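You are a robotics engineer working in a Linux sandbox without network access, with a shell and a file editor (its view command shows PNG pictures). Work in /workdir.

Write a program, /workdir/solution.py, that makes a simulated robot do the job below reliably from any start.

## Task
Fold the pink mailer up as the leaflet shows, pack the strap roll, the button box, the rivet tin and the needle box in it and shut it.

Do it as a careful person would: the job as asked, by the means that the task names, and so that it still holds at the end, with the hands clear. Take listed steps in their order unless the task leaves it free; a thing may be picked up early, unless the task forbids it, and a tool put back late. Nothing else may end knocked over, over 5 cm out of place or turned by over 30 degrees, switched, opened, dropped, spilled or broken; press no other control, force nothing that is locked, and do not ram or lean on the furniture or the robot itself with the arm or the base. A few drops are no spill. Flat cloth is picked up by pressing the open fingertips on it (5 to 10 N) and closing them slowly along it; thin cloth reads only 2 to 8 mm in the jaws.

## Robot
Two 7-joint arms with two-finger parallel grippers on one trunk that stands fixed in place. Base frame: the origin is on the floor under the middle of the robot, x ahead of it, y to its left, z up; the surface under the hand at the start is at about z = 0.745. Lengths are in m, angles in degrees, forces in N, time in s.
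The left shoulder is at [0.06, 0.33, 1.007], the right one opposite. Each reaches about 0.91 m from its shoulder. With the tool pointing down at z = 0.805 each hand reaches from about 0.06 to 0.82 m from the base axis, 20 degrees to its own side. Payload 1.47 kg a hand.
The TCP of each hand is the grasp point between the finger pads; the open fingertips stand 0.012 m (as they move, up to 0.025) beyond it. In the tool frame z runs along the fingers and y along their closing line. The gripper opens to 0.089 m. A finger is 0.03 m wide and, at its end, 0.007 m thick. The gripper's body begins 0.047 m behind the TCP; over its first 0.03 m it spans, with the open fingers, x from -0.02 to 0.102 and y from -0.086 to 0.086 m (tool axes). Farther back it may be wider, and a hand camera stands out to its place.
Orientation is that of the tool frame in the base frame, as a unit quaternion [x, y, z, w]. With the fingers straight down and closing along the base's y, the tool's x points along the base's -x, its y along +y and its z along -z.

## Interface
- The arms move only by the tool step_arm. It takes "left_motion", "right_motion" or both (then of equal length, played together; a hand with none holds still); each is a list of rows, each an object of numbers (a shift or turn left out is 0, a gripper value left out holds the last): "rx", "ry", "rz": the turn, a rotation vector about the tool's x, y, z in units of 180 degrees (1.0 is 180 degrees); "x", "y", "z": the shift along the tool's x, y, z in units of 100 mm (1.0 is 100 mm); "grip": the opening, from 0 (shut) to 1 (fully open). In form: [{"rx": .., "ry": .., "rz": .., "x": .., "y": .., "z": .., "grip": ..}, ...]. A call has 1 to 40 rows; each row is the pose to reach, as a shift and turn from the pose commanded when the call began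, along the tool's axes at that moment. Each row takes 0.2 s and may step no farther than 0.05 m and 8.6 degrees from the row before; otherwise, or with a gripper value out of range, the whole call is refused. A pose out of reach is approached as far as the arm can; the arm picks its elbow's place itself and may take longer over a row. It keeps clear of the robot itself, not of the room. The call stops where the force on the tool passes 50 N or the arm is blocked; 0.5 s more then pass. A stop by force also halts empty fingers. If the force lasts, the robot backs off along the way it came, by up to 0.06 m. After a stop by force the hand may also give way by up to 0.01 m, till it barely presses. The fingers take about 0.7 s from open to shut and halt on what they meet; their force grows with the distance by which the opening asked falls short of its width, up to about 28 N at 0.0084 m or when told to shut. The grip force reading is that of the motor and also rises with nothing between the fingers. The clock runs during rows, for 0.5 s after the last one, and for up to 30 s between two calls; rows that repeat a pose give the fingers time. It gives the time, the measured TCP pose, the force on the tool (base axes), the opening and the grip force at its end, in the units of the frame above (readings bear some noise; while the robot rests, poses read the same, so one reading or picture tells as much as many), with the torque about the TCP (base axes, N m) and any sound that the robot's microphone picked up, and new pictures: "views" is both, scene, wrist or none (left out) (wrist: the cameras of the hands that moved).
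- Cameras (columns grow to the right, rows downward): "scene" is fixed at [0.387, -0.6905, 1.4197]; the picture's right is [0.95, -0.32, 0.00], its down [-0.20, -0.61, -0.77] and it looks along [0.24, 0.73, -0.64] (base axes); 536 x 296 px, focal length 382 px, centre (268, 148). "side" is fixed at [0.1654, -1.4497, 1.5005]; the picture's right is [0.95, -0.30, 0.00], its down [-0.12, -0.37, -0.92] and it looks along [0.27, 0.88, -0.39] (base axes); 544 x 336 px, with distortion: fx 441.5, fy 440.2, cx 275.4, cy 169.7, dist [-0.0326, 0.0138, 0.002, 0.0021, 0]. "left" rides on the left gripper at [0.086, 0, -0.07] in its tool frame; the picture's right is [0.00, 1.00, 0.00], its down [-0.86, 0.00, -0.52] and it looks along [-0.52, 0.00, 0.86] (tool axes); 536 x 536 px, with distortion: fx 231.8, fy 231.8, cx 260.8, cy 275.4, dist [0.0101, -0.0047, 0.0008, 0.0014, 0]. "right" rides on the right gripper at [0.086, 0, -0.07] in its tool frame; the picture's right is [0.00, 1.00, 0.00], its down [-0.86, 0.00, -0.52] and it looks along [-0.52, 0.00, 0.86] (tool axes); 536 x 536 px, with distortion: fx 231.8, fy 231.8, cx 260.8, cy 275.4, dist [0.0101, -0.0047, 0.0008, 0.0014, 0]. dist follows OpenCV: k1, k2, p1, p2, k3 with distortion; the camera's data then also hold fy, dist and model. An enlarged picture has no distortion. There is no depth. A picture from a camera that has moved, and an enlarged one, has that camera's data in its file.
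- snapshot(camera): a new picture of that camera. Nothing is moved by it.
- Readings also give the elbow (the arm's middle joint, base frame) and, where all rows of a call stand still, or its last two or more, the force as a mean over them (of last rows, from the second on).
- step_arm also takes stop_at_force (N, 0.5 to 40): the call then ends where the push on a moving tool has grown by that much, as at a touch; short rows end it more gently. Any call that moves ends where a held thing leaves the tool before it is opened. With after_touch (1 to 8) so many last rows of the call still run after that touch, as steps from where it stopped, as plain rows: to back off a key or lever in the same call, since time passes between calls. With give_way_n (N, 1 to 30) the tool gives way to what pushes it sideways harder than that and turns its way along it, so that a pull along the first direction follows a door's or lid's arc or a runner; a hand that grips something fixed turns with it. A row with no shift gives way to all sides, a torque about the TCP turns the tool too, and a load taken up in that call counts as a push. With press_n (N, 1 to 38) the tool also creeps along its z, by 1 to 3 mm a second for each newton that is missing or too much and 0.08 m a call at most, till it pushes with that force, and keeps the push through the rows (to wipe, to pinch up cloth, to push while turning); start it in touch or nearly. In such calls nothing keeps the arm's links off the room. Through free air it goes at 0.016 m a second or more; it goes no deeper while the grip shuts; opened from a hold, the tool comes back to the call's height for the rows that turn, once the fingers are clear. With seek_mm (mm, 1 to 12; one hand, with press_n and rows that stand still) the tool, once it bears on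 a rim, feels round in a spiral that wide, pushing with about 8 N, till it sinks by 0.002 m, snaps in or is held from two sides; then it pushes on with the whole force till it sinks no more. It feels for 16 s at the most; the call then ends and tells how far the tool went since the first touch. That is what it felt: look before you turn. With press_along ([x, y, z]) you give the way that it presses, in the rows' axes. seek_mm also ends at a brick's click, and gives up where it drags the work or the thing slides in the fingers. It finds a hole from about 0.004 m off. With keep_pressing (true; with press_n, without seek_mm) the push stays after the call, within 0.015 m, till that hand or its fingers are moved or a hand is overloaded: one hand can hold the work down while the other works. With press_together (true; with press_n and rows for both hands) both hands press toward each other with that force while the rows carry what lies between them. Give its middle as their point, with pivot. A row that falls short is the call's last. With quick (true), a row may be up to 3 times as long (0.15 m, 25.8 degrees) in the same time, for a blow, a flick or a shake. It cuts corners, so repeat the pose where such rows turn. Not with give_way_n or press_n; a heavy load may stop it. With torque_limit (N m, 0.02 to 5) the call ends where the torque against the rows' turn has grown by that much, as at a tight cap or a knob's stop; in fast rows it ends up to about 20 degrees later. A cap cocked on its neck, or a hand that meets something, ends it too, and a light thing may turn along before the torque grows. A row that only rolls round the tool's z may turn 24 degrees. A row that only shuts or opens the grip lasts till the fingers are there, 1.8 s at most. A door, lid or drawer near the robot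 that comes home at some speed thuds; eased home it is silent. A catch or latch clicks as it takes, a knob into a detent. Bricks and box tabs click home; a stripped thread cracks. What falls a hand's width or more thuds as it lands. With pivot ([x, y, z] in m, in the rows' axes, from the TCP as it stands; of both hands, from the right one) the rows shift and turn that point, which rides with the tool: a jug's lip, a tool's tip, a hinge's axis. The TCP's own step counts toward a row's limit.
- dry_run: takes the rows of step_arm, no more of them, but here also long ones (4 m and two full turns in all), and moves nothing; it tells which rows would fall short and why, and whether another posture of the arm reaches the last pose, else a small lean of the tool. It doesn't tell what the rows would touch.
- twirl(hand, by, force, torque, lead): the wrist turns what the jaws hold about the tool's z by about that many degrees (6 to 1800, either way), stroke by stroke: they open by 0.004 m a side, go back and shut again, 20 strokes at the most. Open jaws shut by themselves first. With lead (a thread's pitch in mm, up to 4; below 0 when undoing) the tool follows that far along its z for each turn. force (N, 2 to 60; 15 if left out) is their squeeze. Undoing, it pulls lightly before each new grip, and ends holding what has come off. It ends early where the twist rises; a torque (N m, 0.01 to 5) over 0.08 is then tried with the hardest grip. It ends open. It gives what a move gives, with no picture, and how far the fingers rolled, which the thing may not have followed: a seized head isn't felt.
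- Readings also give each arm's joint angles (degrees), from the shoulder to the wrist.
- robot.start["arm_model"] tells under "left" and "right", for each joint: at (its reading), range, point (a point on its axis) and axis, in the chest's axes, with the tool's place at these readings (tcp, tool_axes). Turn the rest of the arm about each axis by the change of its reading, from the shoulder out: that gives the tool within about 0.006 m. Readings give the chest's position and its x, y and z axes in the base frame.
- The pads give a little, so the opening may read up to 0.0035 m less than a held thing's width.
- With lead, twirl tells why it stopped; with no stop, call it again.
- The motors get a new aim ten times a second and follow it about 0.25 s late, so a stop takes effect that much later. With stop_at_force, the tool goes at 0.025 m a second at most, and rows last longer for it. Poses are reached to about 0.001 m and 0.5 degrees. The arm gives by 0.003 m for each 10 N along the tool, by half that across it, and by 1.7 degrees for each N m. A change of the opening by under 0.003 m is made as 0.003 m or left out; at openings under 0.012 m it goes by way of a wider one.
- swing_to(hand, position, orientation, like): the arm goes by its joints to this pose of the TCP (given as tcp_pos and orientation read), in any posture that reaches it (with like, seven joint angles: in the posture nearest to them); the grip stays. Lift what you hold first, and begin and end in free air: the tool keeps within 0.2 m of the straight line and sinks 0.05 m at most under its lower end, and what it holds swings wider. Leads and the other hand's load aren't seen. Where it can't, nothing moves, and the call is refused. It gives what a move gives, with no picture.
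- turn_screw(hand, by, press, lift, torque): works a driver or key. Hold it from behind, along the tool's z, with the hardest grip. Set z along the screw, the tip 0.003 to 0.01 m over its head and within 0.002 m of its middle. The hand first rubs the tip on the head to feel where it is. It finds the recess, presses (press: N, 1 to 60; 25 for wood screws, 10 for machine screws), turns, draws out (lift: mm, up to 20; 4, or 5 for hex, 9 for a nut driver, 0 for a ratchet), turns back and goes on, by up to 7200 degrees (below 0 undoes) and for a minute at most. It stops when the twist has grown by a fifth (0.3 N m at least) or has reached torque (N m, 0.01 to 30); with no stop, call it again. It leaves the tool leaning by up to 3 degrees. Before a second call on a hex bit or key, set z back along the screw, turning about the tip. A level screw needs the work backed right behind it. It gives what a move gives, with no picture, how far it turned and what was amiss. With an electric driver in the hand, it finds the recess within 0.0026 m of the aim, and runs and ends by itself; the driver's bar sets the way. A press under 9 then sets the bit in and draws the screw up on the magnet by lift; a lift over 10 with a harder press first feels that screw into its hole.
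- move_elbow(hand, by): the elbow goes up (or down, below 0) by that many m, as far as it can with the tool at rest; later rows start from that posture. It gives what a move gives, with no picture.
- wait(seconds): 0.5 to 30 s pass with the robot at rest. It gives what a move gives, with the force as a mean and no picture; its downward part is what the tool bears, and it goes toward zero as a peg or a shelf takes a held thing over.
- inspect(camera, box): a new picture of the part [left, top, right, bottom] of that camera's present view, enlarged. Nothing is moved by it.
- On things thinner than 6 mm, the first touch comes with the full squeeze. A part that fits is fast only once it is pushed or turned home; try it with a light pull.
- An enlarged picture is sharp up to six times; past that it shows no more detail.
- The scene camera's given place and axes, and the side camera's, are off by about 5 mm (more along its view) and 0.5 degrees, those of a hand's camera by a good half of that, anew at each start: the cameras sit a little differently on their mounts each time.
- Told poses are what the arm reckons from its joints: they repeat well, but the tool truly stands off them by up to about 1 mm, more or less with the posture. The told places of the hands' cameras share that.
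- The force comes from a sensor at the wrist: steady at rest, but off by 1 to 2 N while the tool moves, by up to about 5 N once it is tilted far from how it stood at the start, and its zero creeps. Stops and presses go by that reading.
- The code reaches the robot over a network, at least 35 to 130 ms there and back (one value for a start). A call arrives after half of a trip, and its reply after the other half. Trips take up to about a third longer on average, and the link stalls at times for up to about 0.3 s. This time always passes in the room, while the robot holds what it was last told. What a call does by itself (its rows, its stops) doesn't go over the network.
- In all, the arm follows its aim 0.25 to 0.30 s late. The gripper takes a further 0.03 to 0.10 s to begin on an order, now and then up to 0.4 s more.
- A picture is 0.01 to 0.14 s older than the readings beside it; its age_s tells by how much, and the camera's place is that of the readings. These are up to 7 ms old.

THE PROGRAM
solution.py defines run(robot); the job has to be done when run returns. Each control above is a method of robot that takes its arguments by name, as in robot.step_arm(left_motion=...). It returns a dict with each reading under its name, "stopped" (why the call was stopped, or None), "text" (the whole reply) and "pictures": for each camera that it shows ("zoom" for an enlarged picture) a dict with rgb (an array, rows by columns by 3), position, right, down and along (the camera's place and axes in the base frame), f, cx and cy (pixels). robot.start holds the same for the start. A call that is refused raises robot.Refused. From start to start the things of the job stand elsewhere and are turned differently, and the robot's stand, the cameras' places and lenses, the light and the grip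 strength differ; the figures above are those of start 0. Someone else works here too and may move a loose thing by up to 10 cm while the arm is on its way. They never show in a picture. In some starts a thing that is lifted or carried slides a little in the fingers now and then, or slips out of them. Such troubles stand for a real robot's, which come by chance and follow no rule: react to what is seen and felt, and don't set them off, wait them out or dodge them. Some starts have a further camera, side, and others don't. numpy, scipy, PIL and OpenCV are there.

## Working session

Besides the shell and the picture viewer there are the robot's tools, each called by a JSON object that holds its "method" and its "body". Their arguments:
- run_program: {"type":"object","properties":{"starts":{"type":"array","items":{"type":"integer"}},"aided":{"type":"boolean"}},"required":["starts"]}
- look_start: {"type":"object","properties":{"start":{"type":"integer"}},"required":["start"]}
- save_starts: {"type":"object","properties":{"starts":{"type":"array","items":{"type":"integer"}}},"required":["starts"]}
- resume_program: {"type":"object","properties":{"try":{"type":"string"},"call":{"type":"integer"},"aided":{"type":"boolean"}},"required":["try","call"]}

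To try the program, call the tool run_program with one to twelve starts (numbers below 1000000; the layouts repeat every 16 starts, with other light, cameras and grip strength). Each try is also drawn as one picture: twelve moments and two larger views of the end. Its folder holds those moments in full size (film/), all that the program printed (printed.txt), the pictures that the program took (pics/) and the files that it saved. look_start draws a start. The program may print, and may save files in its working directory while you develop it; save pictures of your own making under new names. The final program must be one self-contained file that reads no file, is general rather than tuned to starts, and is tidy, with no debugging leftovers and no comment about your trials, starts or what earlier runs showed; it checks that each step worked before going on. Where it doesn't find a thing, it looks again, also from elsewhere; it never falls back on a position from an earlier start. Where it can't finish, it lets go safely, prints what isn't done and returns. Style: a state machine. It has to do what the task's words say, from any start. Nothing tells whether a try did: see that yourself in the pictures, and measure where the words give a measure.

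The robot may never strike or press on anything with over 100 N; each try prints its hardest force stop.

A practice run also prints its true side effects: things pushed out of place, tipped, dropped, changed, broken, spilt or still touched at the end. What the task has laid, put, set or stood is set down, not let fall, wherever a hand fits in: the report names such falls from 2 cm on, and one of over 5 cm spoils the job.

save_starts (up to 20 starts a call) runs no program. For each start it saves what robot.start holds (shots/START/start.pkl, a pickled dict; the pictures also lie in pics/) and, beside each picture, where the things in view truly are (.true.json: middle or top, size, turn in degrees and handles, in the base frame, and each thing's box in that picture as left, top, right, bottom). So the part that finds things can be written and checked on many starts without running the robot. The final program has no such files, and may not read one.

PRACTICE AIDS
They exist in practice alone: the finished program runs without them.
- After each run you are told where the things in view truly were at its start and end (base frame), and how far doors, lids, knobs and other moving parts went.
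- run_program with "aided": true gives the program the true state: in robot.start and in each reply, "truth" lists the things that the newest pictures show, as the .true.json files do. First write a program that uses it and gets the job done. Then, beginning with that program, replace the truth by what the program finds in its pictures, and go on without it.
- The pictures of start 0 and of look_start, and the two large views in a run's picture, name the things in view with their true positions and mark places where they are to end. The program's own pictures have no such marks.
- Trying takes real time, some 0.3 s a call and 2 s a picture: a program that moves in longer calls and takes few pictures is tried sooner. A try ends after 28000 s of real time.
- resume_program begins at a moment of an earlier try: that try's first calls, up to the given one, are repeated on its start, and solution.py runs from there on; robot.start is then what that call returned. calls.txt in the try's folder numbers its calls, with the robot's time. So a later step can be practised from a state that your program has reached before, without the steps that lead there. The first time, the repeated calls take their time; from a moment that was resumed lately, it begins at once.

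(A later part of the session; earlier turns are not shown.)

{"method": "run_program", "body": {"starts": [236,237,238,239,240,241,242,243,244,245,246,247]}}

```text
start 236: the program ran to its end; ended at 550 s after 296 calls; force stops 0; side effects: none; picture: runs/090_start236/film.png
truly, at the start (base frame, m): pink mailer middle [0.487, 0.047, 0.746], turned -76.0 degrees; strap roll middle [0.541, 0.429, 0.76], turned -83.0 degrees; pink mailer inside top [0.491, 0.047, 0.748], turned -76.0 degrees; button box middle [0.451, 0.422, 0.759], turned -88.0 degrees; rivet tin middle [0.551, -0.267, 0.759], turned -74.0 degrees; needle box middle [0.463, -0.287, 0.758], turned -80.0 degrees; pink mailer right front ear middle [0.427, -0.094, 0.746], turned to -0.0 degrees (shut 90.0, open 0.0); pink mailer right wall top middle [0.526, -0.114, 0.746], turned to 0.0 degrees (shut 90.0, open 0.0); pink mailer right outer wall middle [0.518, -0.08, 0.746], turned to 0.0 degrees (shut 90.0, open 0.0); pink mailer right inner wall middle [0.534, -0.147, 0.746], turned to 0.0 degrees (shut 90.0, open 0.0); pink mailer left wall top middle [0.448, 0.207, 0.746], turned to 0.0 degrees (shut 90.0, open 0.0); pink mailer left inner wall middle [0.44, 0.24, 0.746], turned to 0.0 degrees (shut 90.0, open 0.0); pink mailer left outer wall middle [0.456, 0.173, 0.746], turned to 0.0 degrees (shut 90.0, open 0.0); pink mailer front wall middle [0.397, 0.025, 0.746], turned to 0.0 degrees (shut 90.0, open 0.0); notions tray middle [0.507, -0.277, 0.75], turned -77.0 degrees; pink mailer left front ear middle [0.369, 0.144, 0.746], turned to -0.0 degrees (shut 90.0, open 0.0)
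truly, at the end (base frame, m): pink mailer middle [0.466, 0.085, 0.746], turned -92.0 degrees; strap roll middle [0.491, 0.121, 0.758], turned -125.0 degrees; pink mailer inside top [0.47, 0.085, 0.748], turned -92.0 degrees; button box middle [0.438, 0.124, 0.757], turned 87.0 degrees; rivet tin middle [0.498, 0.046, 0.757], turned -38.0 degrees; needle box middle [0.442, 0.047, 0.756], turned -91.0 degrees; pink mailer right wall top middle [0.462, -0.01, 0.809], turned to 93.2 degrees (shut 90.0, open 0.0); pink mailer left wall top middle [0.469, 0.18, 0.809], turned to 92.6 degrees (shut 90.0, open 0.0); pink mailer right front ear middle [0.428, -0.008, 0.777], turned to 89.5 degrees (shut 90.0, open 0.0); pink mailer left front ear middle [0.435, 0.182, 0.777], turned to 89.5 degrees (shut 90.0, open 0.0); pink mailer right outer wall middle [0.462, -0.013, 0.778], turned to 89.6 degrees (shut 90.0, open 0.0); pink mailer left outer wall middle [0.47, 0.184, 0.778], turned to 89.6 degrees (shut 90.0, open 0.0); pink mailer right inner wall middle [0.462, -0.006, 0.778], turned to 86.2 degrees (shut 90.0, open 0.0); pink mailer right lid wing middle [0.463, 0.002, 0.784], turned to 98.5 degrees (shut 90.0, open 0.0); pink mailer left lid wing middle [0.469, 0.17, 0.784], turned to 95.3 degrees (shut 90.0, open 0.0); pink mailer left inner wall middle [0.469, 0.177, 0.778], turned to 86.7 degrees (shut 90.0, open 0.0)
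truly, parts that move: pink mailer right front ear turns from 90 (shut) to 0 (open) degrees: -0 at the start, -0.1 to 172 on the way, 89.5 at the end; pink mailer right wall top turns from 90 (shut) to 0 (open) degrees: 0 at the start, 0 to 99.2 on the way, 93.2 at the end; pink mailer right outer wall turns from 90 (shut) to 0 (open) degrees: 0 at the start, 0 to 90.5 on the way, 89.6 at the end; pink mailer right inner wall turns from 90 (shut) to 0 (open) degrees: 0 at the start, 0 to 108.5 on the way, 86.2 at the end; pink mailer left wall top turns from 90 (shut) to 0 (open) degrees: 0 at the start, 0 to 99.2 on the way, 92.6 at the end; pink mailer left inner wall turns from 90 (shut) to 0 (open) degrees: 0 at the start, 0 to 109.2 on the way, 86.7 at the end; pink mailer left outer wall turns from 90 (shut) to 0 (open) degrees: 0 at the start, 0 to 90.4 on the way, 89.6 at the end; pink mailer front wall turns from 90 (shut) to 0 (open) degrees: 0 at the start, 0 to 134.1 on the way, 89.2 at the end
The mailer is folded, packed and shut.

start 237: the program ran to its end; ended at 566 s after 304 calls; force stops 0; side effects: none; picture: runs/090_start237/film.png
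truly, at the start (base frame, m): pink mailer middle [0.485, -0.081, 0.746], turned -71.0 degrees; strap roll middle [0.596, 0.268, 0.76], turned -99.0 degrees; pink mailer inside top [0.489, -0.079, 0.748], turned -71.0 degrees; button box middle [0.508, 0.286, 0.759], turned -104.0 degrees; rivet tin middle [0.603, -0.405, 0.759], turned -77.0 degrees; needle box middle [0.515, -0.422, 0.758], turned -82.0 degrees; pink mailer right inner wall middle [0.551, -0.269, 0.746], turned to 0.0 degrees (shut 90.0, open 0.0); pink mailer left inner wall middle [0.42, 0.107, 0.746], turned to 0.0 degrees (shut 90.0, open 0.0); notions tray middle [0.559, -0.414, 0.75], turned -79.0 degrees; pink mailer right wall top middle [0.54, -0.236, 0.746], turned to 0.0 degrees (shut 90.0, open 0.0); pink mailer left wall top middle [0.431, 0.075, 0.746], turned to 0.0 degrees (shut 90.0, open 0.0); pink mailer right outer wall middle [0.528, -0.203, 0.746], turned to 0.0 degrees (shut 90.0, open 0.0); pink mailer left outer wall middle [0.443, 0.042, 0.746], turned to 0.0 degrees (shut 90.0, open 0.0); pink mailer left back ear middle [0.532, 0.065, 0.746], turned to 0.0 degrees (shut 90.0, open 0.0); pink mailer right back ear middle [0.612, -0.166, 0.746], turned to 0.0 degrees (shut 90.0, open 0.0); pink mailer right front ear middle [0.439, -0.226, 0.746], turned to -0.0 degrees (shut 90.0, open 0.0)
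truly, at the end (base frame, m): pink mailer middle [0.475, -0.067, 0.746], turned -89.0 degrees; strap roll middle [0.503, -0.029, 0.758], turned -139.0 degrees; pink mailer inside top [0.479, -0.067, 0.748], turned -89.0 degrees; button box middle [0.446, -0.029, 0.757], turned 89.0 degrees; rivet tin middle [0.51, -0.103, 0.757], turned -37.0 degrees; needle box middle [0.452, -0.105, 0.756], turned -89.0 degrees; pink mailer left wall top middle [0.474, 0.029, 0.809], turned to 91.7 degrees (shut 90.0, open 0.0); pink mailer right wall top middle [0.476, -0.162, 0.809], turned to 91.4 degrees (shut 90.0, open 0.0); pink mailer right front ear middle [0.441, -0.162, 0.777], turned to 89.5 degrees (shut 90.0, open 0.0); pink mailer left front ear middle [0.44, 0.028, 0.777], turned to 89.5 degrees (shut 90.0, open 0.0); pink mailer left outer wall middle [0.474, 0.032, 0.778], turned to 89.6 degrees (shut 90.0, open 0.0); pink mailer right outer wall middle [0.476, -0.165, 0.778], turned to 89.6 degrees (shut 90.0, open 0.0); pink mailer left lid wing middle [0.475, 0.018, 0.784], turned to 94.9 degrees (shut 90.0, open 0.0); pink mailer left inner wall middle [0.474, 0.025, 0.778], turned to 87.6 degrees (shut 90.0, open 0.0); pink mailer right lid wing middle [0.476, -0.151, 0.784], turned to 95.7 degrees (shut 90.0, open 0.0); pink mailer right inner wall middle [0.476, -0.158, 0.778], turned to 88.0 degrees (shut 90.0, open 0.0)
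truly, parts that move: pink mailer right inner wall turns from 90 (shut) to 0 (open) degrees: 0 at the start, 0 to 108.7 on the way, 88 at the end; pink mailer left inner wall turns from 90 (shut) to 0 (open) degrees: 0 at the start, 0 to 108.7 on the way, 87.6 at the end; pink mailer right wall top turns from 90 (shut) to 0 (open) degrees: 0 at the start, 0 to 98.1 on the way, 91.4 at the end; pink mailer left wall top turns from 90 (shut) to 0 (open) degrees: 0 at the start, 0 to 98.4 on the way, 91.7 at the end; pink mailer right outer wall turns from 90 (shut) to 0 (open) degrees: 0 at the start, 0 to 90.4 on the way, 89.6 at the end; pink mailer left outer wall turns from 90 (shut) to 0 (open) degrees: 0 at the start, 0 to 90.5 on the way, 89.6 at the end; pink mailer left back ear turns from 90 (shut) to 0 (open) degrees: 0 at the start, -10.6 to 155.8 on the way, 89.6 at the end; pink mailer right back ear turns from 90 (shut) to 0 (open) degrees: 0 at the start, -23.5 to 152.9 on the way, 89.6 at the end
The mailer is folded, packed and shut.

start 238: the program ran to its end; ended at 573 s after 309 calls; force stops 0; side effects: none; picture: runs/090_start238/film.png
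truly, at the start (base frame, m): pink mailer middle [0.564, 0.084, 0.746], turned -67.0 degrees; strap roll middle [0.64, 0.408, 0.76], turned -82.0 degrees; pink mailer inside top [0.567, 0.085, 0.748], turned -67.0 degrees; button box middle [0.55, 0.4, 0.759], turned -87.0 degrees; rivet tin middle [0.635, -0.301, 0.759], turned -104.0 degrees; needle box middle [0.549, -0.276, 0.758], turned -109.0 degrees; pink mailer right front ear middle [0.526, -0.064, 0.746], turned to -0.0 degrees (shut 90.0, open 0.0); pink mailer front wall middle [0.478, 0.048, 0.746], turned to 0.0 degrees (shut 90.0, open 0.0); pink mailer left inner wall middle [0.487, 0.268, 0.746], turned to 0.0 degrees (shut 90.0, open 0.0); pink mailer left front ear middle [0.432, 0.161, 0.746], turned to -0.0 degrees (shut 90.0, open 0.0); pink mailer left wall top middle [0.5, 0.236, 0.746], turned to 0.0 degrees (shut 90.0, open 0.0); pink mailer left outer wall middle [0.514, 0.204, 0.746], turned to 0.0 degrees (shut 90.0, open 0.0); pink mailer right outer wall middle [0.614, -0.036, 0.746], turned to 0.0 degrees (shut 90.0, open 0.0); pink mailer right wall top middle [0.627, -0.068, 0.746], turned to 0.0 degrees (shut 90.0, open 0.0); pink mailer left back ear middle [0.601, 0.232, 0.746], turned to 0.0 degrees (shut 90.0, open 0.0); pink mailer right inner wall middle [0.64, -0.1, 0.746], turned to 0.0 degrees (shut 90.0, open 0.0)
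truly, at the end (base frame, m): pink mailer middle [0.48, 0.064, 0.746], turned -90.0 degrees; strap roll middle [0.512, 0.103, 0.758], turned -121.0 degrees; pink mailer inside top [0.484, 0.064, 0.748], turned -90.0 degrees; button box middle [0.458, 0.102, 0.757], turned 89.0 degrees; rivet tin middle [0.515, 0.029, 0.757], turned -63.0 degrees; needle box middle [0.457, 0.027, 0.756], turned -89.0 degrees; pink mailer right wall top middle [0.481, -0.031, 0.809], turned to 92.7 degrees (shut 90.0, open 0.0); pink mailer left wall top middle [0.48, 0.159, 0.81], turned to 87.5 degrees (shut 90.0, open 0.0); pink mailer right front ear middle [0.446, -0.031, 0.777], turned to 89.5 degrees (shut 90.0, open 0.0); pink mailer left front ear middle [0.445, 0.159, 0.777], turned to 89.5 degrees (shut 90.0, open 0.0); pink mailer right outer wall middle [0.481, -0.035, 0.778], turned to 89.6 degrees (shut 90.0, open 0.0); pink mailer left outer wall middle [0.48, 0.162, 0.778], turned to 89.6 degrees (shut 90.0, open 0.0); pink mailer right lid wing middle [0.481, -0.021, 0.784], turned to 95.4 degrees (shut 90.0, open 0.0); pink mailer left inner wall middle [0.48, 0.155, 0.779], turned to 91.8 degrees (shut 90.0, open 0.0); pink mailer left lid wing middle [0.48, 0.149, 0.784], turned to 95.4 degrees (shut 90.0, open 0.0); pink mailer right inner wall middle [0.481, -0.028, 0.778], turned to 86.7 degrees (shut 90.0, open 0.0)
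truly, parts that move: pink mailer right front ear turns from 90 (shut) to 0 (open) degrees: -0 at the start, -0.3 to 161.8 on the way, 89.5 at the end; pink mailer front wall turns from 90 (shut) to 0 (open) degrees: 0 at the start, 0 to 134.3 on the way, 89.2 at the end; pink mailer left inner wall turns from 90 (shut) to 0 (open) degrees: 0 at the start, 0 to 107.4 on the way, 91.8 at the end; pink mailer left front ear turns from 90 (shut) to 0 (open) degrees: -0 at the start, -0.2 to 165.8 on the way, 89.5 at the end; pink mailer left wall top turns from 90 (shut) to 0 (open) degrees: 0 at the start, 0 to 89.6 on the way, 87.5 at the end; pink mailer left outer wall turns from 90 (shut) to 0 (open) degrees: 0 at the start, 0 to 90.4 on the way, 89.6 at the end; pink mailer right outer wall turns from 90 (shut) to 0 (open) degrees: 0 at the start, 0 to 90.5 on the way, 89.6 at the end; pink mailer right wall top turns from 90 (shut) to 0 (open) degrees: 0 at the start, 0 to 98.3 on the way, 92.7 at the end
The mailer is folded, packed and shut.

start 239: the program ran to its end; ended at 582 s after 301 calls; force stops 0; side effects: none; picture: runs/090_start239/film.png
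truly, at the start (base frame, m): pink mailer middle [0.553, 0.03, 0.746], turned -82.0 degrees; strap roll middle [0.673, 0.367, 0.76], turned -111.0 degrees; pink mailer inside top [0.557, 0.031, 0.748], turned -82.0 degrees; button box middle [0.591, 0.404, 0.759], turned -116.0 degrees; rivet tin middle [0.658, -0.337, 0.759], turned -89.0 degrees; needle box middle [0.568, -0.335, 0.758], turned -94.0 degrees; pink mailer left inner wall middle [0.524, 0.227, 0.746], turned to 0.0 degrees (shut 90.0, open 0.0); pink mailer left front ear middle [0.444, 0.138, 0.746], turned to -0.0 degrees (shut 90.0, open 0.0); pink mailer left wall top middle [0.529, 0.193, 0.746], turned to 0.0 degrees (shut 90.0, open 0.0); pink mailer right front ear middle [0.48, -0.104, 0.746], turned to -0.0 degrees (shut 90.0, open 0.0); pink mailer left outer wall middle [0.534, 0.159, 0.746], turned to 0.0 degrees (shut 90.0, open 0.0); pink mailer right outer wall middle [0.572, -0.099, 0.746], turned to 0.0 degrees (shut 90.0, open 0.0); pink mailer right wall top middle [0.577, -0.133, 0.746], turned to 0.0 degrees (shut 90.0, open 0.0); pink mailer front wall middle [0.461, 0.016, 0.746], turned to 0.0 degrees (shut 90.0, open 0.0); pink mailer right inner wall middle [0.582, -0.167, 0.746], turned to 0.0 degrees (shut 90.0, open 0.0); pink mailer left back ear middle [0.626, 0.164, 0.746], turned to 0.0 degrees (shut 90.0, open 0.0)
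truly, at the end (base frame, m): pink mailer middle [0.477, -0.006, 0.746], turned -87.0 degrees; strap roll middle [0.507, 0.033, 0.758], turned -150.0 degrees; pink mailer inside top [0.481, -0.005, 0.748], turned -87.0 degrees; button box middle [0.45, 0.033, 0.757], turned 91.0 degrees; rivet tin middle [0.514, -0.039, 0.757], turned -43.0 degrees; needle box middle [0.457, -0.046, 0.756], turned -86.0 degrees; pink mailer right wall top middle [0.482, -0.101, 0.809], turned to 92.7 degrees (shut 90.0, open 0.0); pink mailer left wall top middle [0.472, 0.089, 0.809], turned to 92.6 degrees (shut 90.0, open 0.0); pink mailer right front ear middle [0.448, -0.102, 0.777], turned to 89.5 degrees (shut 90.0, open 0.0); pink mailer left front ear middle [0.438, 0.088, 0.777], turned to 89.5 degrees (shut 90.0, open 0.0); pink mailer right outer wall middle [0.482, -0.104, 0.778], turned to 89.6 degrees (shut 90.0, open 0.0); pink mailer left outer wall middle [0.472, 0.093, 0.778], turned to 89.6 degrees (shut 90.0, open 0.0); pink mailer right lid wing middle [0.482, -0.09, 0.784], turned to 95.3 degrees (shut 90.0, open 0.0); pink mailer right inner wall middle [0.482, -0.097, 0.778], turned to 86.7 degrees (shut 90.0, open 0.0); pink mailer left lid wing middle [0.473, 0.079, 0.784], turned to 95.3 degrees (shut 90.0, open 0.0); pink mailer left inner wall middle [0.472, 0.086, 0.778], turned to 86.7 degrees (shut 90.0, open 0.0)
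truly, parts that move: pink mailer left inner wall turns from 90 (shut) to 0 (open) degrees: 0 at the start, 0 to 109 on the way, 86.7 at the end; pink mailer left front ear turns from 90 (shut) to 0 (open) degrees: -0 at the start, -0 to 166.7 on the way, 89.5 at the end; pink mailer left wall top turns from 90 (shut) to 0 (open) degrees: 0 at the start, 0 to 98.4 on the way, 92.6 at the end; pink mailer right front ear turns from 90 (shut) to 0 (open) degrees: -0 at the start, -0 to 167.3 on the way, 89.5 at the end; pink mailer left outer wall turns from 90 (shut) to 0 (open) degrees: 0 at the start, -0.1 to 90.4 on the way, 89.6 at the end; pink mailer right outer wall turns from 90 (shut) to 0 (open) degrees: 0 at the start, 0 to 90.4 on the way, 89.6 at the end; pink mailer right wall top turns from 90 (shut) to 0 (open) degrees: 0 at the start, 0 to 99.2 on the way, 92.7 at the end; pink mailer front wall turns from 90 (shut) to 0 (open) degrees: 0 at the start, 0 to 133.3 on the way, 89.2 at the end
The mailer is folded, packed and shut.

start 240: the program ran to its end; ended at 566 s after 305 calls; force stops 0; side effects: none; picture: runs/090_start240/film.png
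truly, at the start (base frame, m): pink mailer middle [0.556, 0.065, 0.746], turned -90.0 degrees; strap roll middle [0.654, 0.399, 0.76], turned -93.0 degrees; pink mailer inside top [0.56, 0.065, 0.748], turned -90.0 degrees; button box middle [0.565, 0.408, 0.759], turned -99.0 degrees; rivet tin middle [0.653, -0.275, 0.759], turned -88.0 degrees; needle box middle [0.563, -0.274, 0.758], turned -93.0 degrees; pink mailer left front ear middle [0.464, 0.188, 0.746], turned to -0.0 degrees (shut 90.0, open 0.0); pink mailer left wall top middle [0.556, 0.23, 0.746], turned to 0.0 degrees (shut 90.0, open 0.0); pink mailer left inner wall middle [0.556, 0.264, 0.746], turned to 0.0 degrees (shut 90.0, open 0.0); pink mailer left outer wall middle [0.556, 0.195, 0.746], turned to 0.0 degrees (shut 90.0, open 0.0); pink mailer front wall middle [0.463, 0.065, 0.746], turned to 0.0 degrees (shut 90.0, open 0.0); pink mailer left back ear middle [0.647, 0.187, 0.746], turned to 0.0 degrees (shut 90.0, open 0.0); pink mailer right front ear middle [0.464, -0.057, 0.746], turned to -0.0 degrees (shut 90.0, open 0.0); pink mailer right inner wall middle [0.555, -0.134, 0.746], turned to 0.0 degrees (shut 90.0, open 0.0); trim tray middle [0.61, 0.404, 0.75], turned -96.0 degrees; pink mailer right wall top middle [0.556, -0.1, 0.746], turned to 0.0 degrees (shut 90.0, open 0.0)
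truly, at the end (base frame, m): pink mailer middle [0.475, 0.071, 0.746], turned -94.0 degrees; strap roll middle [0.509, 0.105, 0.758], turned -138.0 degrees; pink mailer inside top [0.479, 0.07, 0.748], turned -94.0 degrees; button box middle [0.454, 0.112, 0.757], turned 85.0 degrees; rivet tin middle [0.507, 0.031, 0.757], turned -52.0 degrees; needle box middle [0.451, 0.032, 0.756], turned -93.0 degrees; pink mailer right wall top middle [0.469, -0.024, 0.809], turned to 92.5 degrees (shut 90.0, open 0.0); pink mailer left wall top middle [0.482, 0.166, 0.809], turned to 92.2 degrees (shut 90.0, open 0.0); pink mailer right front ear middle [0.434, -0.022, 0.777], turned to 89.5 degrees (shut 90.0, open 0.0); pink mailer left front ear middle [0.448, 0.168, 0.777], turned to 89.5 degrees (shut 90.0, open 0.0); pink mailer right outer wall middle [0.468, -0.028, 0.778], turned to 89.6 degrees (shut 90.0, open 0.0); pink mailer left outer wall middle [0.482, 0.169, 0.778], turned to 89.6 degrees (shut 90.0, open 0.0); pink mailer right lid wing middle [0.47, -0.014, 0.784], turned to 96.6 degrees (shut 90.0, open 0.0); pink mailer right inner wall middle [0.469, -0.021, 0.778], turned to 86.8 degrees (shut 90.0, open 0.0); pink mailer left inner wall middle [0.482, 0.162, 0.778], turned to 87.1 degrees (shut 90.0, open 0.0); pink mailer left lid wing middle [0.481, 0.154, 0.784], turned to 97.7 degrees (shut 90.0, open 0.0)
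truly, parts that move: pink mailer left front ear turns from 90 (shut) to 0 (open) degrees: -0 at the start, -0 to 167.1 on the way, 89.5 at the end; pink mailer left wall top turns from 90 (shut) to 0 (open) degrees: 0 at the start, 0 to 97.8 on the way, 92.2 at the end; pink mailer left inner wall turns from 90 (shut) to 0 (open) degrees: 0 at the start, 0 to 108.5 on the way, 87.1 at the end; pink mailer left outer wall turns from 90 (shut) to 0 (open) degrees: 0 at the start, 0 to 90.4 on the way, 89.6 at the end; pink mailer front wall turns from 90 (shut) to 0 (open) degrees: 0 at the start, 0 to 133.8 on the way, 89.2 at the end; pink mailer left back ear turns from 90 (shut) to 0 (open) degrees: 0 at the start, -24 to 153.2 on the way, 89.6 at the end; pink mailer right front ear turns from 90 (shut) to 0 (open) degrees: -0 at the start, -0 to 169.3 on the way, 89.5 at the end; pink mailer right inner wall turns from 90 (shut) to 0 (open) degrees: 0 at the start, 0 to 108.8 on the way, 86.8 at the end
The mailer is folded, packed and shut.

start 241: the program ran to its end; ended at 556 s after 300 calls; force stops 0; side effects: none; picture: runs/090_start241/film.png
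truly, at the start (base frame, m): pink mailer middle [0.422, 0.029, 0.746], turned -85.0 degrees; strap roll middle [0.502, 0.355, 0.76], turned -93.0 degrees; pink mailer inside top [0.426, 0.03, 0.748], turned -85.0 degrees; button box middle [0.412, 0.364, 0.759], turned -99.0 degrees; rivet tin middle [0.503, -0.32, 0.759], turned -67.0 degrees; needle box middle [0.418, -0.351, 0.758], turned -73.0 degrees; pink mailer left inner wall middle [0.406, 0.228, 0.746], turned to 0.0 degrees (shut 90.0, open 0.0); pink mailer left wall top middle [0.409, 0.194, 0.746], turned to 0.0 degrees (shut 90.0, open 0.0); pink mailer left outer wall middle [0.412, 0.159, 0.746], turned to 0.0 degrees (shut 90.0, open 0.0); pink mailer right front ear middle [0.34, -0.1, 0.746], turned to -0.0 degrees (shut 90.0, open 0.0); pink mailer right outer wall middle [0.432, -0.1, 0.746], turned to 0.0 degrees (shut 90.0, open 0.0); pink mailer right wall top middle [0.435, -0.135, 0.746], turned to 0.0 degrees (shut 90.0, open 0.0); pink mailer left back ear middle [0.504, 0.159, 0.746], turned to 0.0 degrees (shut 90.0, open 0.0); pink mailer left front ear middle [0.321, 0.144, 0.746], turned to -0.0 degrees (shut 90.0, open 0.0); pink mailer right inner wall middle [0.437, -0.169, 0.746], turned to 0.0 degrees (shut 90.0, open 0.0); trim tray middle [0.457, 0.36, 0.75], turned -96.0 degrees
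truly, at the end (base frame, m): pink mailer middle [0.444, 0.025, 0.746], turned -90.0 degrees; strap roll middle [0.475, 0.061, 0.758], turned -135.0 degrees; pink mailer inside top [0.448, 0.025, 0.748], turned -90.0 degrees; button box middle [0.418, 0.064, 0.757], turned 89.0 degrees; rivet tin middle [0.479, -0.011, 0.757], turned -27.0 degrees; needle box middle [0.422, -0.013, 0.756], turned -88.0 degrees; pink mailer right wall top middle [0.445, -0.07, 0.809], turned to 92.8 degrees (shut 90.0, open 0.0); pink mailer left wall top middle [0.443, 0.12, 0.809], turned to 92.8 degrees (shut 90.0, open 0.0); pink mailer right front ear middle [0.41, -0.071, 0.777], turned to 89.5 degrees (shut 90.0, open 0.0); pink mailer left front ear middle [0.409, 0.12, 0.777], turned to 89.5 degrees (shut 90.0, open 0.0); pink mailer right outer wall middle [0.445, -0.074, 0.778], turned to 89.6 degrees (shut 90.0, open 0.0); pink mailer left outer wall middle [0.443, 0.123, 0.778], turned to 89.6 degrees (shut 90.0, open 0.0); pink mailer right lid wing middle [0.445, -0.06, 0.784], turned to 96.5 degrees (shut 90.0, open 0.0); pink mailer right inner wall middle [0.445, -0.067, 0.778], turned to 86.5 degrees (shut 90.0, open 0.0); pink mailer left lid wing middle [0.444, 0.109, 0.784], turned to 96.1 degrees (shut 90.0, open 0.0); pink mailer left inner wall middle [0.443, 0.116, 0.778], turned to 86.5 degrees (shut 90.0, open 0.0)
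truly, parts that move: pink mailer left inner wall turns from 90 (shut) to 0 (open) degrees: 0 at the start, 0 to 108.3 on the way, 86.5 at the end; pink mailer left wall top turns from 90 (shut) to 0 (open) degrees: 0 at the start, 0 to 98.3 on the way, 92.8 at the end; pink mailer left outer wall turns from 90 (shut) to 0 (open) degrees: 0 at the start, 0 to 90.4 on the way, 89.6 at the end; pink mailer right front ear turns from 90 (shut) to 0 (open) degrees: -0 at the start, -0 to 166.2 on the way, 89.5 at the end; pink mailer right outer wall turns from 90 (shut) to 0 (open) degrees: 0 at the start, 0 to 90.4 on the way, 89.6 at the end; pink mailer right wall top turns from 90 (shut) to 0 (open) degrees: 0 at the start, 0 to 98.5 on the way, 92.8 at the end; pink mailer left back ear turns from 90 (shut) to 0 (open) degrees: 0 at the start, -9.8 to 153.3 on the way, 89.6 at the end; pink mailer left front ear turns from 90 (shut) to 0 (open) degrees: -0 at the start, -0 to 167 on the way, 89.5 at the end
The mailer is folded, packed and shut.

start 242: the program ran to its end; ended at 558 s after 294 calls; force stops 0; side effects: none; picture: runs/090_start242/film.png
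truly, at the start (base frame, m): pink mailer middle [0.436, 0.052, 0.746], turned -107.0 degrees; strap roll middle [0.542, 0.392, 0.76], turned -82.0 degrees; pink mailer inside top [0.44, 0.051, 0.748], turned -107.0 degrees; button box middle [0.452, 0.384, 0.759], turned -88.0 degrees; rivet tin middle [0.551, -0.307, 0.759], turned -69.0 degrees; needle box middle [0.466, -0.335, 0.758], turned -75.0 degrees; pink mailer left inner wall middle [0.493, 0.243, 0.746], turned to 0.0 degrees (shut 90.0, open 0.0); pink mailer left wall top middle [0.483, 0.21, 0.746], turned to 0.0 degrees (shut 90.0, open 0.0); trim tray middle [0.497, 0.388, 0.75], turned -85.0 degrees; pink mailer right back ear middle [0.489, -0.092, 0.746], turned to 0.0 degrees (shut 90.0, open 0.0); pink mailer right wall top middle [0.389, -0.106, 0.746], turned to 0.0 degrees (shut 90.0, open 0.0); pink mailer right inner wall middle [0.379, -0.139, 0.746], turned to 0.0 degrees (shut 90.0, open 0.0); pink mailer right outer wall middle [0.399, -0.073, 0.746], turned to 0.0 degrees (shut 90.0, open 0.0); pink mailer left outer wall middle [0.473, 0.176, 0.746], turned to 0.0 degrees (shut 90.0, open 0.0); pink mailer left front ear middle [0.383, 0.195, 0.746], turned to -0.0 degrees (shut 90.0, open 0.0); pink mailer right lid wing middle [0.582, -0.107, 0.746], turned to 0.0 degrees (shut 90.0, open 0.0)
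truly, at the end (base frame, m): pink mailer middle [0.482, 0.035, 0.746], turned -84.0 degrees; strap roll middle [0.51, 0.076, 0.758], turned -117.0 degrees; pink mailer inside top [0.486, 0.036, 0.748], turned -84.0 degrees; button box middle [0.452, 0.071, 0.757], turned 95.0 degrees; rivet tin middle [0.521, 0.004, 0.757], turned -23.0 degrees; needle box middle [0.461, -0.005, 0.756], turned -83.0 degrees; pink mailer right wall top middle [0.493, -0.059, 0.809], turned to 92.0 degrees (shut 90.0, open 0.0); pink mailer left wall top middle [0.471, 0.13, 0.809], turned to 93.1 degrees (shut 90.0, open 0.0); pink mailer right front ear middle [0.458, -0.063, 0.777], turned to 89.5 degrees (shut 90.0, open 0.0); pink mailer left front ear middle [0.437, 0.126, 0.777], turned to 89.5 degrees (shut 90.0, open 0.0); pink mailer right outer wall middle [0.493, -0.063, 0.778], turned to 89.6 degrees (shut 90.0, open 0.0); pink mailer left outer wall middle [0.471, 0.133, 0.778], turned to 89.6 degrees (shut 90.0, open 0.0); pink mailer right inner wall middle [0.492, -0.055, 0.778], turned to 87.3 degrees (shut 90.0, open 0.0); pink mailer right lid wing middle [0.492, -0.048, 0.784], turned to 98.3 degrees (shut 90.0, open 0.0); pink mailer left lid wing middle [0.473, 0.12, 0.784], turned to 95.3 degrees (shut 90.0, open 0.0); pink mailer left inner wall middle [0.472, 0.126, 0.778], turned to 86.2 degrees (shut 90.0, open 0.0)
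truly, parts that move: pink mailer left inner wall turns from 90 (shut) to 0 (open) degrees: 0 at the start, 0 to 108.9 on the way, 86.2 at the end; pink mailer left wall top turns from 90 (shut) to 0 (open) degrees: 0 at the start, 0 to 98.2 on the way, 93.1 at the end; pink mailer right back ear turns from 90 (shut) to 0 (open) degrees: 0 at the start, -23.9 to 152.1 on the way, 89.6 at the end; pink mailer right wall top turns from 90 (shut) to 0 (open) degrees: 0 at the start, 0 to 96.8 on the way, 92 at the end; pink mailer right inner wall turns from 90 (shut) to 0 (open) degrees: 0 at the start, 0 to 108.4 on the way, 87.3 at the end; pink mailer right outer wall turns from 90 (shut) to 0 (open) degrees: 0 at the start, 0 to 90.4 on the way, 89.6 at the end; pink mailer left outer wall turns from 90 (shut) to 0 (open) degrees: 0 at the start, -0.2 to 90.4 on the way, 89.6 at the end; pink mailer left front ear turns from 90 (shut) to 0 (open) degrees: -0 at the start, -0.1 to 163.2 on the way, 89.5 at the end
The mailer is folded, packed and shut.

start 243: the program ran to its end; ended at 579 s after 299 calls; force stops 0; side effects: none; picture: runs/090_start243/film.png
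truly, at the start (base frame, m): pink mailer middle [0.449, -0.065, 0.746], turned -57.0 degrees; strap roll middle [0.55, 0.288, 0.76], turned -72.0 degrees; pink mailer inside top [0.453, -0.063, 0.748], turned -57.0 degrees; button box middle [0.463, 0.264, 0.759], turned -77.0 degrees; rivet tin middle [0.552, -0.401, 0.759], turned -74.0 degrees; needle box middle [0.464, -0.421, 0.758], turned -80.0 degrees; pink mailer right front ear middle [0.438, -0.217, 0.746], turned to -0.0 degrees (shut 90.0, open 0.0); pink mailer right wall top middle [0.538, -0.204, 0.746], turned to 0.0 degrees (shut 90.0, open 0.0); pink mailer right outer wall middle [0.519, -0.175, 0.746], turned to 0.0 degrees (shut 90.0, open 0.0); pink mailer right inner wall middle [0.557, -0.233, 0.746], turned to 0.0 degrees (shut 90.0, open 0.0); pink mailer front wall middle [0.371, -0.115, 0.746], turned to 0.0 degrees (shut 90.0, open 0.0); notions tray middle [0.508, -0.411, 0.75], turned -77.0 degrees; pink mailer right back ear middle [0.593, -0.119, 0.746], turned to 0.0 degrees (shut 90.0, open 0.0); pink mailer left wall top middle [0.361, 0.074, 0.746], turned to 0.0 degrees (shut 90.0, open 0.0); pink mailer left outer wall middle [0.38, 0.045, 0.746], turned to 0.0 degrees (shut 90.0, open 0.0); pink mailer left inner wall middle [0.342, 0.103, 0.746], turned to 0.0 degrees (shut 90.0, open 0.0)
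truly, at the end (base frame, m): pink mailer middle [0.481, -0.077, 0.746], turned -83.0 degrees; strap roll middle [0.508, -0.036, 0.758], turned -107.0 degrees; pink mailer inside top [0.485, -0.077, 0.748], turned -83.0 degrees; button box middle [0.453, -0.043, 0.757], turned 96.0 degrees; rivet tin middle [0.52, -0.109, 0.757], turned -27.0 degrees; needle box middle [0.461, -0.116, 0.756], turned -82.0 degrees; pink mailer right wall top middle [0.492, -0.172, 0.809], turned to 91.1 degrees (shut 90.0, open 0.0); pink mailer left wall top middle [0.47, 0.017, 0.81], turned to 89.7 degrees (shut 90.0, open 0.0); pink mailer right front ear middle [0.458, -0.176, 0.777], turned to 89.5 degrees (shut 90.0, open 0.0); pink mailer left front ear middle [0.436, 0.013, 0.777], turned to 89.5 degrees (shut 90.0, open 0.0); pink mailer right outer wall middle [0.493, -0.175, 0.778], turned to 89.6 degrees (shut 90.0, open 0.0); pink mailer left outer wall middle [0.469, 0.02, 0.778], turned to 89.6 degrees (shut 90.0, open 0.0); pink mailer right lid wing middle [0.491, -0.162, 0.784], turned to 95.4 degrees (shut 90.0, open 0.0); pink mailer right inner wall middle [0.492, -0.168, 0.778], turned to 88.2 degrees (shut 90.0, open 0.0); pink mailer left lid wing middle [0.471, 0.007, 0.784], turned to 95.2 degrees (shut 90.0, open 0.0); pink mailer left inner wall middle [0.47, 0.013, 0.779], turned to 89.6 degrees (shut 90.0, open 0.0)
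truly, parts that move: pink mailer right front ear turns from 90 (shut) to 0 (open) degrees: -0 at the start, -0.4 to 163.1 on the way, 89.5 at the end; pink mailer right wall top turns from 90 (shut) to 0 (open) degrees: 0 at the start, 0 to 98.2 on the way, 91.1 at the end; pink mailer right outer wall turns from 90 (shut) to 0 (open) degrees: 0 at the start, 0 to 90.4 on the way, 89.6 at the end; pink mailer right inner wall turns from 90 (shut) to 0 (open) degrees: 0 at the start, 0 to 107.6 on the way, 88.2 at the end; pink mailer front wall turns from 90 (shut) to 0 (open) degrees: 0 at the start, 0 to 134.4 on the way, 89.3 at the end; pink mailer right back ear turns from 90 (shut) to 0 (open) degrees: 0 at the start, -22 to 155.5 on the way, 89.6 at the end; pink mailer left wall top turns from 90 (shut) to 0 (open) degrees: 0 at the start, 0 to 98.4 on the way, 89.7 at the end; pink mailer left outer wall turns from 90 (shut) to 0 (open) degrees: 0 at the start, 0 to 90.4 on the way, 89.6 at the end
The mailer is folded, packed and shut.

start 244: the program ran to its end; ended at 588 s after 298 calls; force stops 0; side effects: none; picture: runs/090_start244/film.png
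truly, at the start (base frame, m): pink mailer middle [0.556, -0.031, 0.746], turned -85.0 degrees; strap roll middle [0.663, 0.293, 0.76], turned -91.0 degrees; pink mailer inside top [0.56, -0.03, 0.748], turned -85.0 degrees; button box middle [0.573, 0.298, 0.759], turned -96.0 degrees; rivet tin middle [0.657, -0.366, 0.759], turned -65.0 degrees; needle box middle [0.573, -0.4, 0.758], turned -71.0 degrees; pink mailer left front ear middle [0.453, 0.083, 0.746], turned to -0.0 degrees (shut 90.0, open 0.0); pink mailer left inner wall middle [0.538, 0.168, 0.746], turned to 0.0 degrees (shut 90.0, open 0.0); pink mailer left wall top middle [0.541, 0.133, 0.746], turned to 0.0 degrees (shut 90.0, open 0.0); pink mailer left outer wall middle [0.544, 0.099, 0.746], turned to 0.0 degrees (shut 90.0, open 0.0); pink mailer front wall middle [0.463, -0.039, 0.746], turned to 0.0 degrees (shut 90.0, open 0.0); pink mailer left back ear middle [0.636, 0.099, 0.746], turned to 0.0 degrees (shut 90.0, open 0.0); trim tray middle [0.618, 0.296, 0.75], turned -93.0 degrees; pink mailer back wall middle [0.648, -0.023, 0.746], turned to -0.0 degrees (shut 90.0, open 0.0); pink mailer left lid wing middle [0.731, 0.095, 0.746], turned to 0.0 degrees (shut 90.0, open 0.0); pink mailer right front ear middle [0.475, -0.161, 0.746], turned to -0.0 degrees (shut 90.0, open 0.0)
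truly, at the end (base frame, m): pink mailer middle [0.464, -0.048, 0.746], turned -85.0 degrees; strap roll middle [0.489, -0.009, 0.758], turned -127.0 degrees; pink mailer inside top [0.468, -0.048, 0.748], turned -85.0 degrees; button box middle [0.434, -0.011, 0.757], turned 93.0 degrees; rivet tin middle [0.499, -0.082, 0.757], turned -25.0 degrees; needle box middle [0.442, -0.089, 0.756], turned -85.0 degrees; pink mailer right wall top middle [0.471, -0.143, 0.809], turned to 91.0 degrees (shut 90.0, open 0.0); pink mailer left wall top middle [0.456, 0.047, 0.809], turned to 91.2 degrees (shut 90.0, open 0.0); pink mailer right front ear middle [0.437, -0.146, 0.777], turned to 89.5 degrees (shut 90.0, open 0.0); pink mailer left front ear middle [0.422, 0.044, 0.777], turned to 89.5 degrees (shut 90.0, open 0.0); pink mailer right outer wall middle [0.471, -0.146, 0.778], turned to 89.6 degrees (shut 90.0, open 0.0); pink mailer left outer wall middle [0.456, 0.05, 0.778], turned to 89.6 degrees (shut 90.0, open 0.0); pink mailer right lid wing middle [0.47, -0.132, 0.784], turned to 95.8 degrees (shut 90.0, open 0.0); pink mailer left lid wing middle [0.457, 0.036, 0.784], turned to 95.8 degrees (shut 90.0, open 0.0); pink mailer right inner wall middle [0.471, -0.139, 0.778], turned to 88.4 degrees (shut 90.0, open 0.0); pink mailer left inner wall middle [0.456, 0.043, 0.778], turned to 88.1 degrees (shut 90.0, open 0.0)
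truly, parts that move: pink mailer left front ear turns from 90 (shut) to 0 (open) degrees: -0 at the start, -0.1 to 167.3 on the way, 89.5 at the end; pink mailer left inner wall turns from 90 (shut) to 0 (open) degrees: 0 at the start, 0 to 108.7 on the way, 88.1 at the end; pink mailer left wall top turns from 90 (shut) to 0 (open) degrees: 0 at the start, 0 to 98.3 on the way, 91.2 at the end; pink mailer left outer wall turns from 90 (shut) to 0 (open) degrees: 0 at the start, 0 to 90.5 on the way, 89.6 at the end; pink mailer front wall turns from 90 (shut) to 0 (open) degrees: 0 at the start, 0 to 134.1 on the way, 89.3 at the end; pink mailer left back ear turns from 90 (shut) to 0 (open) degrees: 0 at the start, -10.8 to 157.9 on the way, 89.6 at the end; pink mailer back wall turns from 90 (shut) to 0 (open) degrees: -0 at the start, -0 to 146.1 on the way, 91.1 at the end; pink mailer left lid wing turns from 90 (shut) to 0 (open) degrees: 0 at the start, 0 to 168 on the way, 95.8 at the end
The mailer is folded, packed and shut.

start 245: the program ran to its end; ended at 551 s after 297 calls; force stops 0; side effects: none; picture: runs/090_start245/film.png
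truly, at the start (base frame, m): pink mailer middle [0.588, 0.014, 0.746], turned -92.0 degrees; strap roll middle [0.653, 0.358, 0.76], turned -108.0 degrees; pink mailer inside top [0.592, 0.014, 0.748], turned -92.0 degrees; button box middle [0.569, 0.39, 0.759], turned -113.0 degrees; rivet tin middle [0.634, -0.345, 0.759], turned -98.0 degrees; needle box middle [0.546, -0.328, 0.758], turned -104.0 degrees; pink mailer left front ear middle [0.501, 0.139, 0.746], turned to -0.0 degrees (shut 90.0, open 0.0); pink mailer left outer wall middle [0.592, 0.144, 0.746], turned to 0.0 degrees (shut 90.0, open 0.0); pink mailer front wall middle [0.495, 0.017, 0.746], turned to 0.0 degrees (shut 90.0, open 0.0); pink mailer left wall top middle [0.594, 0.178, 0.746], turned to 0.0 degrees (shut 90.0, open 0.0); pink mailer left inner wall middle [0.595, 0.213, 0.746], turned to 0.0 degrees (shut 90.0, open 0.0); pink mailer right front ear middle [0.492, -0.105, 0.746], turned to -0.0 degrees (shut 90.0, open 0.0); pink mailer right inner wall middle [0.581, -0.185, 0.746], turned to 0.0 degrees (shut 90.0, open 0.0); pink mailer right wall top middle [0.582, -0.151, 0.746], turned to 0.0 degrees (shut 90.0, open 0.0); pink mailer right outer wall middle [0.583, -0.116, 0.746], turned to 0.0 degrees (shut 90.0, open 0.0); pink mailer left back ear middle [0.684, 0.133, 0.746], turned to 0.0 degrees (shut 90.0, open 0.0)
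truly, at the end (base frame, m): pink mailer middle [0.467, 0.01, 0.746], turned -85.0 degrees; strap roll middle [0.494, 0.049, 0.758], turned -146.0 degrees; pink mailer inside top [0.471, 0.01, 0.748], turned -85.0 degrees; button box middle [0.438, 0.046, 0.757], turned 93.0 degrees; rivet tin middle [0.504, -0.024, 0.757], turned -58.0 degrees; needle box middle [0.445, -0.028, 0.756], turned -85.0 degrees; pink mailer left wall top middle [0.459, 0.105, 0.809], turned to 92.5 degrees (shut 90.0, open 0.0); pink mailer right wall top middle [0.475, -0.085, 0.809], turned to 92.0 degrees (shut 90.0, open 0.0); pink mailer left front ear middle [0.425, 0.102, 0.777], turned to 89.5 degrees (shut 90.0, open 0.0); pink mailer right front ear middle [0.44, -0.088, 0.777], turned to 89.5 degrees (shut 90.0, open 0.0); pink mailer left outer wall middle [0.459, 0.108, 0.778], turned to 89.6 degrees (shut 90.0, open 0.0); pink mailer right outer wall middle [0.475, -0.088, 0.778], turned to 89.6 degrees (shut 90.0, open 0.0); pink mailer left lid wing middle [0.46, 0.094, 0.784], turned to 95.8 degrees (shut 90.0, open 0.0); pink mailer right lid wing middle [0.474, -0.074, 0.784], turned to 95.8 degrees (shut 90.0, open 0.0); pink mailer left inner wall middle [0.46, 0.101, 0.778], turned to 86.9 degrees (shut 90.0, open 0.0); pink mailer right inner wall middle [0.474, -0.081, 0.778], turned to 87.4 degrees (shut 90.0, open 0.0)
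truly, parts that move: pink mailer left front ear turns from 90 (shut) to 0 (open) degrees: -0 at the start, -0.2 to 164.2 on the way, 89.5 at the end; pink mailer left outer wall turns from 90 (shut) to 0 (open) degrees: 0 at the start, 0 to 90.4 on the way, 89.6 at the end; pink mailer front wall turns from 90 (shut) to 0 (open) degrees: 0 at the start, 0 to 134.3 on the way, 89.2 at the end; pink mailer left wall top turns from 90 (shut) to 0 (open) degrees: 0 at the start, 0 to 98.3 on the way, 92.5 at the end; pink mailer left inner wall turns from 90 (shut) to 0 (open) degrees: 0 at the start, 0 to 109.1 on the way, 86.9 at the end; pink mailer right front ear turns from 90 (shut) to 0 (open) degrees: -0 at the start, -0.2 to 168.4 on the way, 89.5 at the end; pink mailer right inner wall turns from 90 (shut) to 0 (open) degrees: 0 at the start, 0 to 107.8 on the way, 87.4 at the end; pink mailer right wall top turns from 90 (shut) to 0 (open) degrees: 0 at the start, 0 to 98.8 on the way, 92 at the end
The mailer is folded, packed and shut.

start 246: the program ran to its end; ended at 584 s after 298 calls; force stops 0; side effects: none; picture: runs/090_start246/film.png
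truly, at the start (base frame, m): pink mailer middle [0.579, -0.148, 0.746], turned -99.0 degrees; strap roll middle [0.643, 0.185, 0.76], turned -94.0 degrees; pink mailer inside top [0.583, -0.148, 0.748], turned -99.0 degrees; button box middle [0.554, 0.195, 0.759], turned -100.0 degrees; rivet tin middle [0.635, -0.505, 0.759], turned -113.0 degrees; needle box middle [0.555, -0.466, 0.758], turned -119.0 degrees; pink mailer right front ear middle [0.469, -0.254, 0.746], turned to -0.0 degrees (shut 90.0, open 0.0); pink mailer front wall middle [0.487, -0.133, 0.746], turned to 0.0 degrees (shut 90.0, open 0.0); pink mailer left front ear middle [0.508, -0.012, 0.746], turned to -0.0 degrees (shut 90.0, open 0.0); pink mailer right outer wall middle [0.558, -0.276, 0.746], turned to 0.0 degrees (shut 90.0, open 0.0); pink mailer right wall top middle [0.553, -0.31, 0.746], turned to 0.0 degrees (shut 90.0, open 0.0); pink mailer right inner wall middle [0.547, -0.344, 0.746], turned to 0.0 degrees (shut 90.0, open 0.0); pink mailer left wall top middle [0.605, 0.015, 0.746], turned to 0.0 degrees (shut 90.0, open 0.0); pink mailer left inner wall middle [0.61, 0.049, 0.746], turned to 0.0 degrees (shut 90.0, open 0.0); pink mailer left outer wall middle [0.599, -0.019, 0.746], turned to 0.0 degrees (shut 90.0, open 0.0); trim tray middle [0.598, 0.19, 0.75], turned -97.0 degrees
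truly, at the end (base frame, m): pink mailer middle [0.473, -0.133, 0.746], turned -87.0 degrees; strap roll middle [0.501, -0.095, 0.758], turned -133.0 degrees; pink mailer inside top [0.477, -0.133, 0.748], turned -87.0 degrees; button box middle [0.442, -0.096, 0.757], turned 92.0 degrees; rivet tin middle [0.509, -0.167, 0.757], turned -70.0 degrees; needle box middle [0.449, -0.172, 0.756], turned -87.0 degrees; pink mailer left wall top middle [0.469, -0.038, 0.809], turned to 92.8 degrees (shut 90.0, open 0.0); pink mailer right wall top middle [0.477, -0.229, 0.809], turned to 91.5 degrees (shut 90.0, open 0.0); pink mailer left front ear middle [0.435, -0.04, 0.777], turned to 89.5 degrees (shut 90.0, open 0.0); pink mailer right front ear middle [0.443, -0.23, 0.777], turned to 89.5 degrees (shut 90.0, open 0.0); pink mailer left outer wall middle [0.469, -0.035, 0.778], turned to 89.6 degrees (shut 90.0, open 0.0); pink mailer right outer wall middle [0.478, -0.232, 0.778], turned to 89.6 degrees (shut 90.0, open 0.0); pink mailer left lid wing middle [0.47, -0.049, 0.784], turned to 95.1 degrees (shut 90.0, open 0.0); pink mailer left inner wall middle [0.469, -0.042, 0.778], turned to 86.6 degrees (shut 90.0, open 0.0); pink mailer right lid wing middle [0.477, -0.218, 0.784], turned to 95.8 degrees (shut 90.0, open 0.0); pink mailer right inner wall middle [0.477, -0.225, 0.778], turned to 87.9 degrees (shut 90.0, open 0.0)
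truly, parts that move: pink mailer right front ear turns from 90 (shut) to 0 (open) degrees: -0 at the start, -0.3 to 164.3 on the way, 89.5 at the end; pink mailer front wall turns from 90 (shut) to 0 (open) degrees: 0 at the start, 0 to 134.4 on the way, 89.2 at the end; pink mailer left front ear turns from 90 (shut) to 0 (open) degrees: -0 at the start, -0.3 to 168.5 on the way, 89.5 at the end; pink mailer right outer wall turns from 90 (shut) to 0 (open) degrees: 0 at the start, 0 to 90.4 on the way, 89.6 at the end; pink mailer right wall top turns from 90 (shut) to 0 (open) degrees: 0 at the start, 0 to 98.7 on the way, 91.5 at the end; pink mailer right inner wall turns from 90 (shut) to 0 (open) degrees: 0 at the start, 0 to 109.4 on the way, 87.9 at the end; pink mailer left wall top turns from 90 (shut) to 0 (open) degrees: 0 at the start, 0 to 98.3 on the way, 92.8 at the end; pink mailer left inner wall turns from 90 (shut) to 0 (open) degrees: 0 at the start, 0 to 109.9 on the way, 86.6 at the end
The mailer is folded, packed and shut.

start 247: the program ran to its end; ended at 574 s after 299 calls; force stops 0; side effects: none; picture: runs/090_start247/film.png
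truly, at the start (base frame, m): pink mailer middle [0.524, -0.024, 0.746], turned -80.0 degrees; strap roll middle [0.604, 0.308, 0.76], turned -96.0 degrees; pink mailer inside top [0.528, -0.024, 0.748], turned -80.0 degrees; button box middle [0.515, 0.322, 0.759], turned -102.0 degrees; rivet tin middle [0.606, -0.345, 0.759], turned -84.0 degrees; needle box middle [0.516, -0.351, 0.758], turned -89.0 degrees; pink mailer left inner wall middle [0.489, 0.172, 0.746], turned to 0.0 degrees (shut 90.0, open 0.0); pink mailer left wall top middle [0.495, 0.138, 0.746], turned to 0.0 degrees (shut 90.0, open 0.0); trim tray middle [0.56, 0.315, 0.75], turned -99.0 degrees; pink mailer left outer wall middle [0.501, 0.104, 0.746], turned to 0.0 degrees (shut 90.0, open 0.0); pink mailer left back ear middle [0.592, 0.112, 0.746], turned to 0.0 degrees (shut 90.0, open 0.0); pink mailer left front ear middle [0.412, 0.08, 0.746], turned to -0.0 degrees (shut 90.0, open 0.0); pink mailer right front ear middle [0.455, -0.161, 0.746], turned to -0.0 degrees (shut 90.0, open 0.0); pink mailer left lid wing middle [0.687, 0.117, 0.746], turned to 0.0 degrees (shut 90.0, open 0.0); pink mailer right wall top middle [0.553, -0.187, 0.746], turned to 0.0 degrees (shut 90.0, open 0.0); pink mailer right outer wall middle [0.547, -0.152, 0.746], turned to 0.0 degrees (shut 90.0, open 0.0)
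truly, at the end (base frame, m): pink mailer middle [0.472, -0.013, 0.746], turned -88.0 degrees; strap roll middle [0.5, 0.026, 0.758], turned -135.0 degrees; pink mailer inside top [0.476, -0.013, 0.748], turned -88.0 degrees; button box middle [0.444, 0.024, 0.757], turned 91.0 degrees; rivet tin middle [0.507, -0.047, 0.757], turned -43.0 degrees; needle box middle [0.449, -0.051, 0.756], turned -88.0 degrees; pink mailer right wall top middle [0.474, -0.109, 0.81], turned to 89.5 degrees (shut 90.0, open 0.0); pink mailer left wall top middle [0.469, 0.082, 0.809], turned to 92.6 degrees (shut 90.0, open 0.0); pink mailer left front ear middle [0.435, 0.081, 0.777], turned to 89.5 degrees (shut 90.0, open 0.0); pink mailer right front ear middle [0.44, -0.109, 0.777], turned to 89.5 degrees (shut 90.0, open 0.0); pink mailer right outer wall middle [0.475, -0.112, 0.778], turned to 89.6 degrees (shut 90.0, open 0.0); pink mailer left outer wall middle [0.469, 0.085, 0.778], turned to 89.6 degrees (shut 90.0, open 0.0); pink mailer right inner wall middle [0.474, -0.105, 0.779], turned to 89.9 degrees (shut 90.0, open 0.0); pink mailer left lid wing middle [0.47, 0.071, 0.784], turned to 96.0 degrees (shut 90.0, open 0.0); pink mailer right lid wing middle [0.474, -0.097, 0.784], turned to 97.7 degrees (shut 90.0, open 0.0); pink mailer left inner wall middle [0.469, 0.078, 0.778], turned to 86.7 degrees (shut 90.0, open 0.0)
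truly, parts that move: pink mailer left inner wall turns from 90 (shut) to 0 (open) degrees: 0 at the start, -0.1 to 108.7 on the way, 86.7 at the end; pink mailer left wall top turns from 90 (shut) to 0 (open) degrees: 0 at the start, 0 to 98.3 on the way, 92.6 at the end; pink mailer left outer wall turns from 90 (shut) to 0 (open) degrees: 0 at the start, 0 to 90.4 on the way, 89.6 at the end; pink mailer left back ear turns from 90 (shut) to 0 (open) degrees: 0 at the start, -8.6 to 154.7 on the way, 89.6 at the end; pink mailer left front ear turns from 90 (shut) to 0 (open) degrees: -0 at the start, -0.1 to 170.5 on the way, 89.5 at the end; pink mailer right front ear turns from 90 (shut) to 0 (open) degrees: -0 at the start, -0 to 172 on the way, 89.5 at the end; pink mailer left lid wing turns from 90 (shut) to 0 (open) degrees: 0 at the start, 0 to 167 on the way, 96 at the end; pink mailer right wall top turns from 90 (shut) to 0 (open) degrees: 0 at the start, 0 to 91.2 on the way, 89.5 at the end
The mailer is folded, packed and shut.
```

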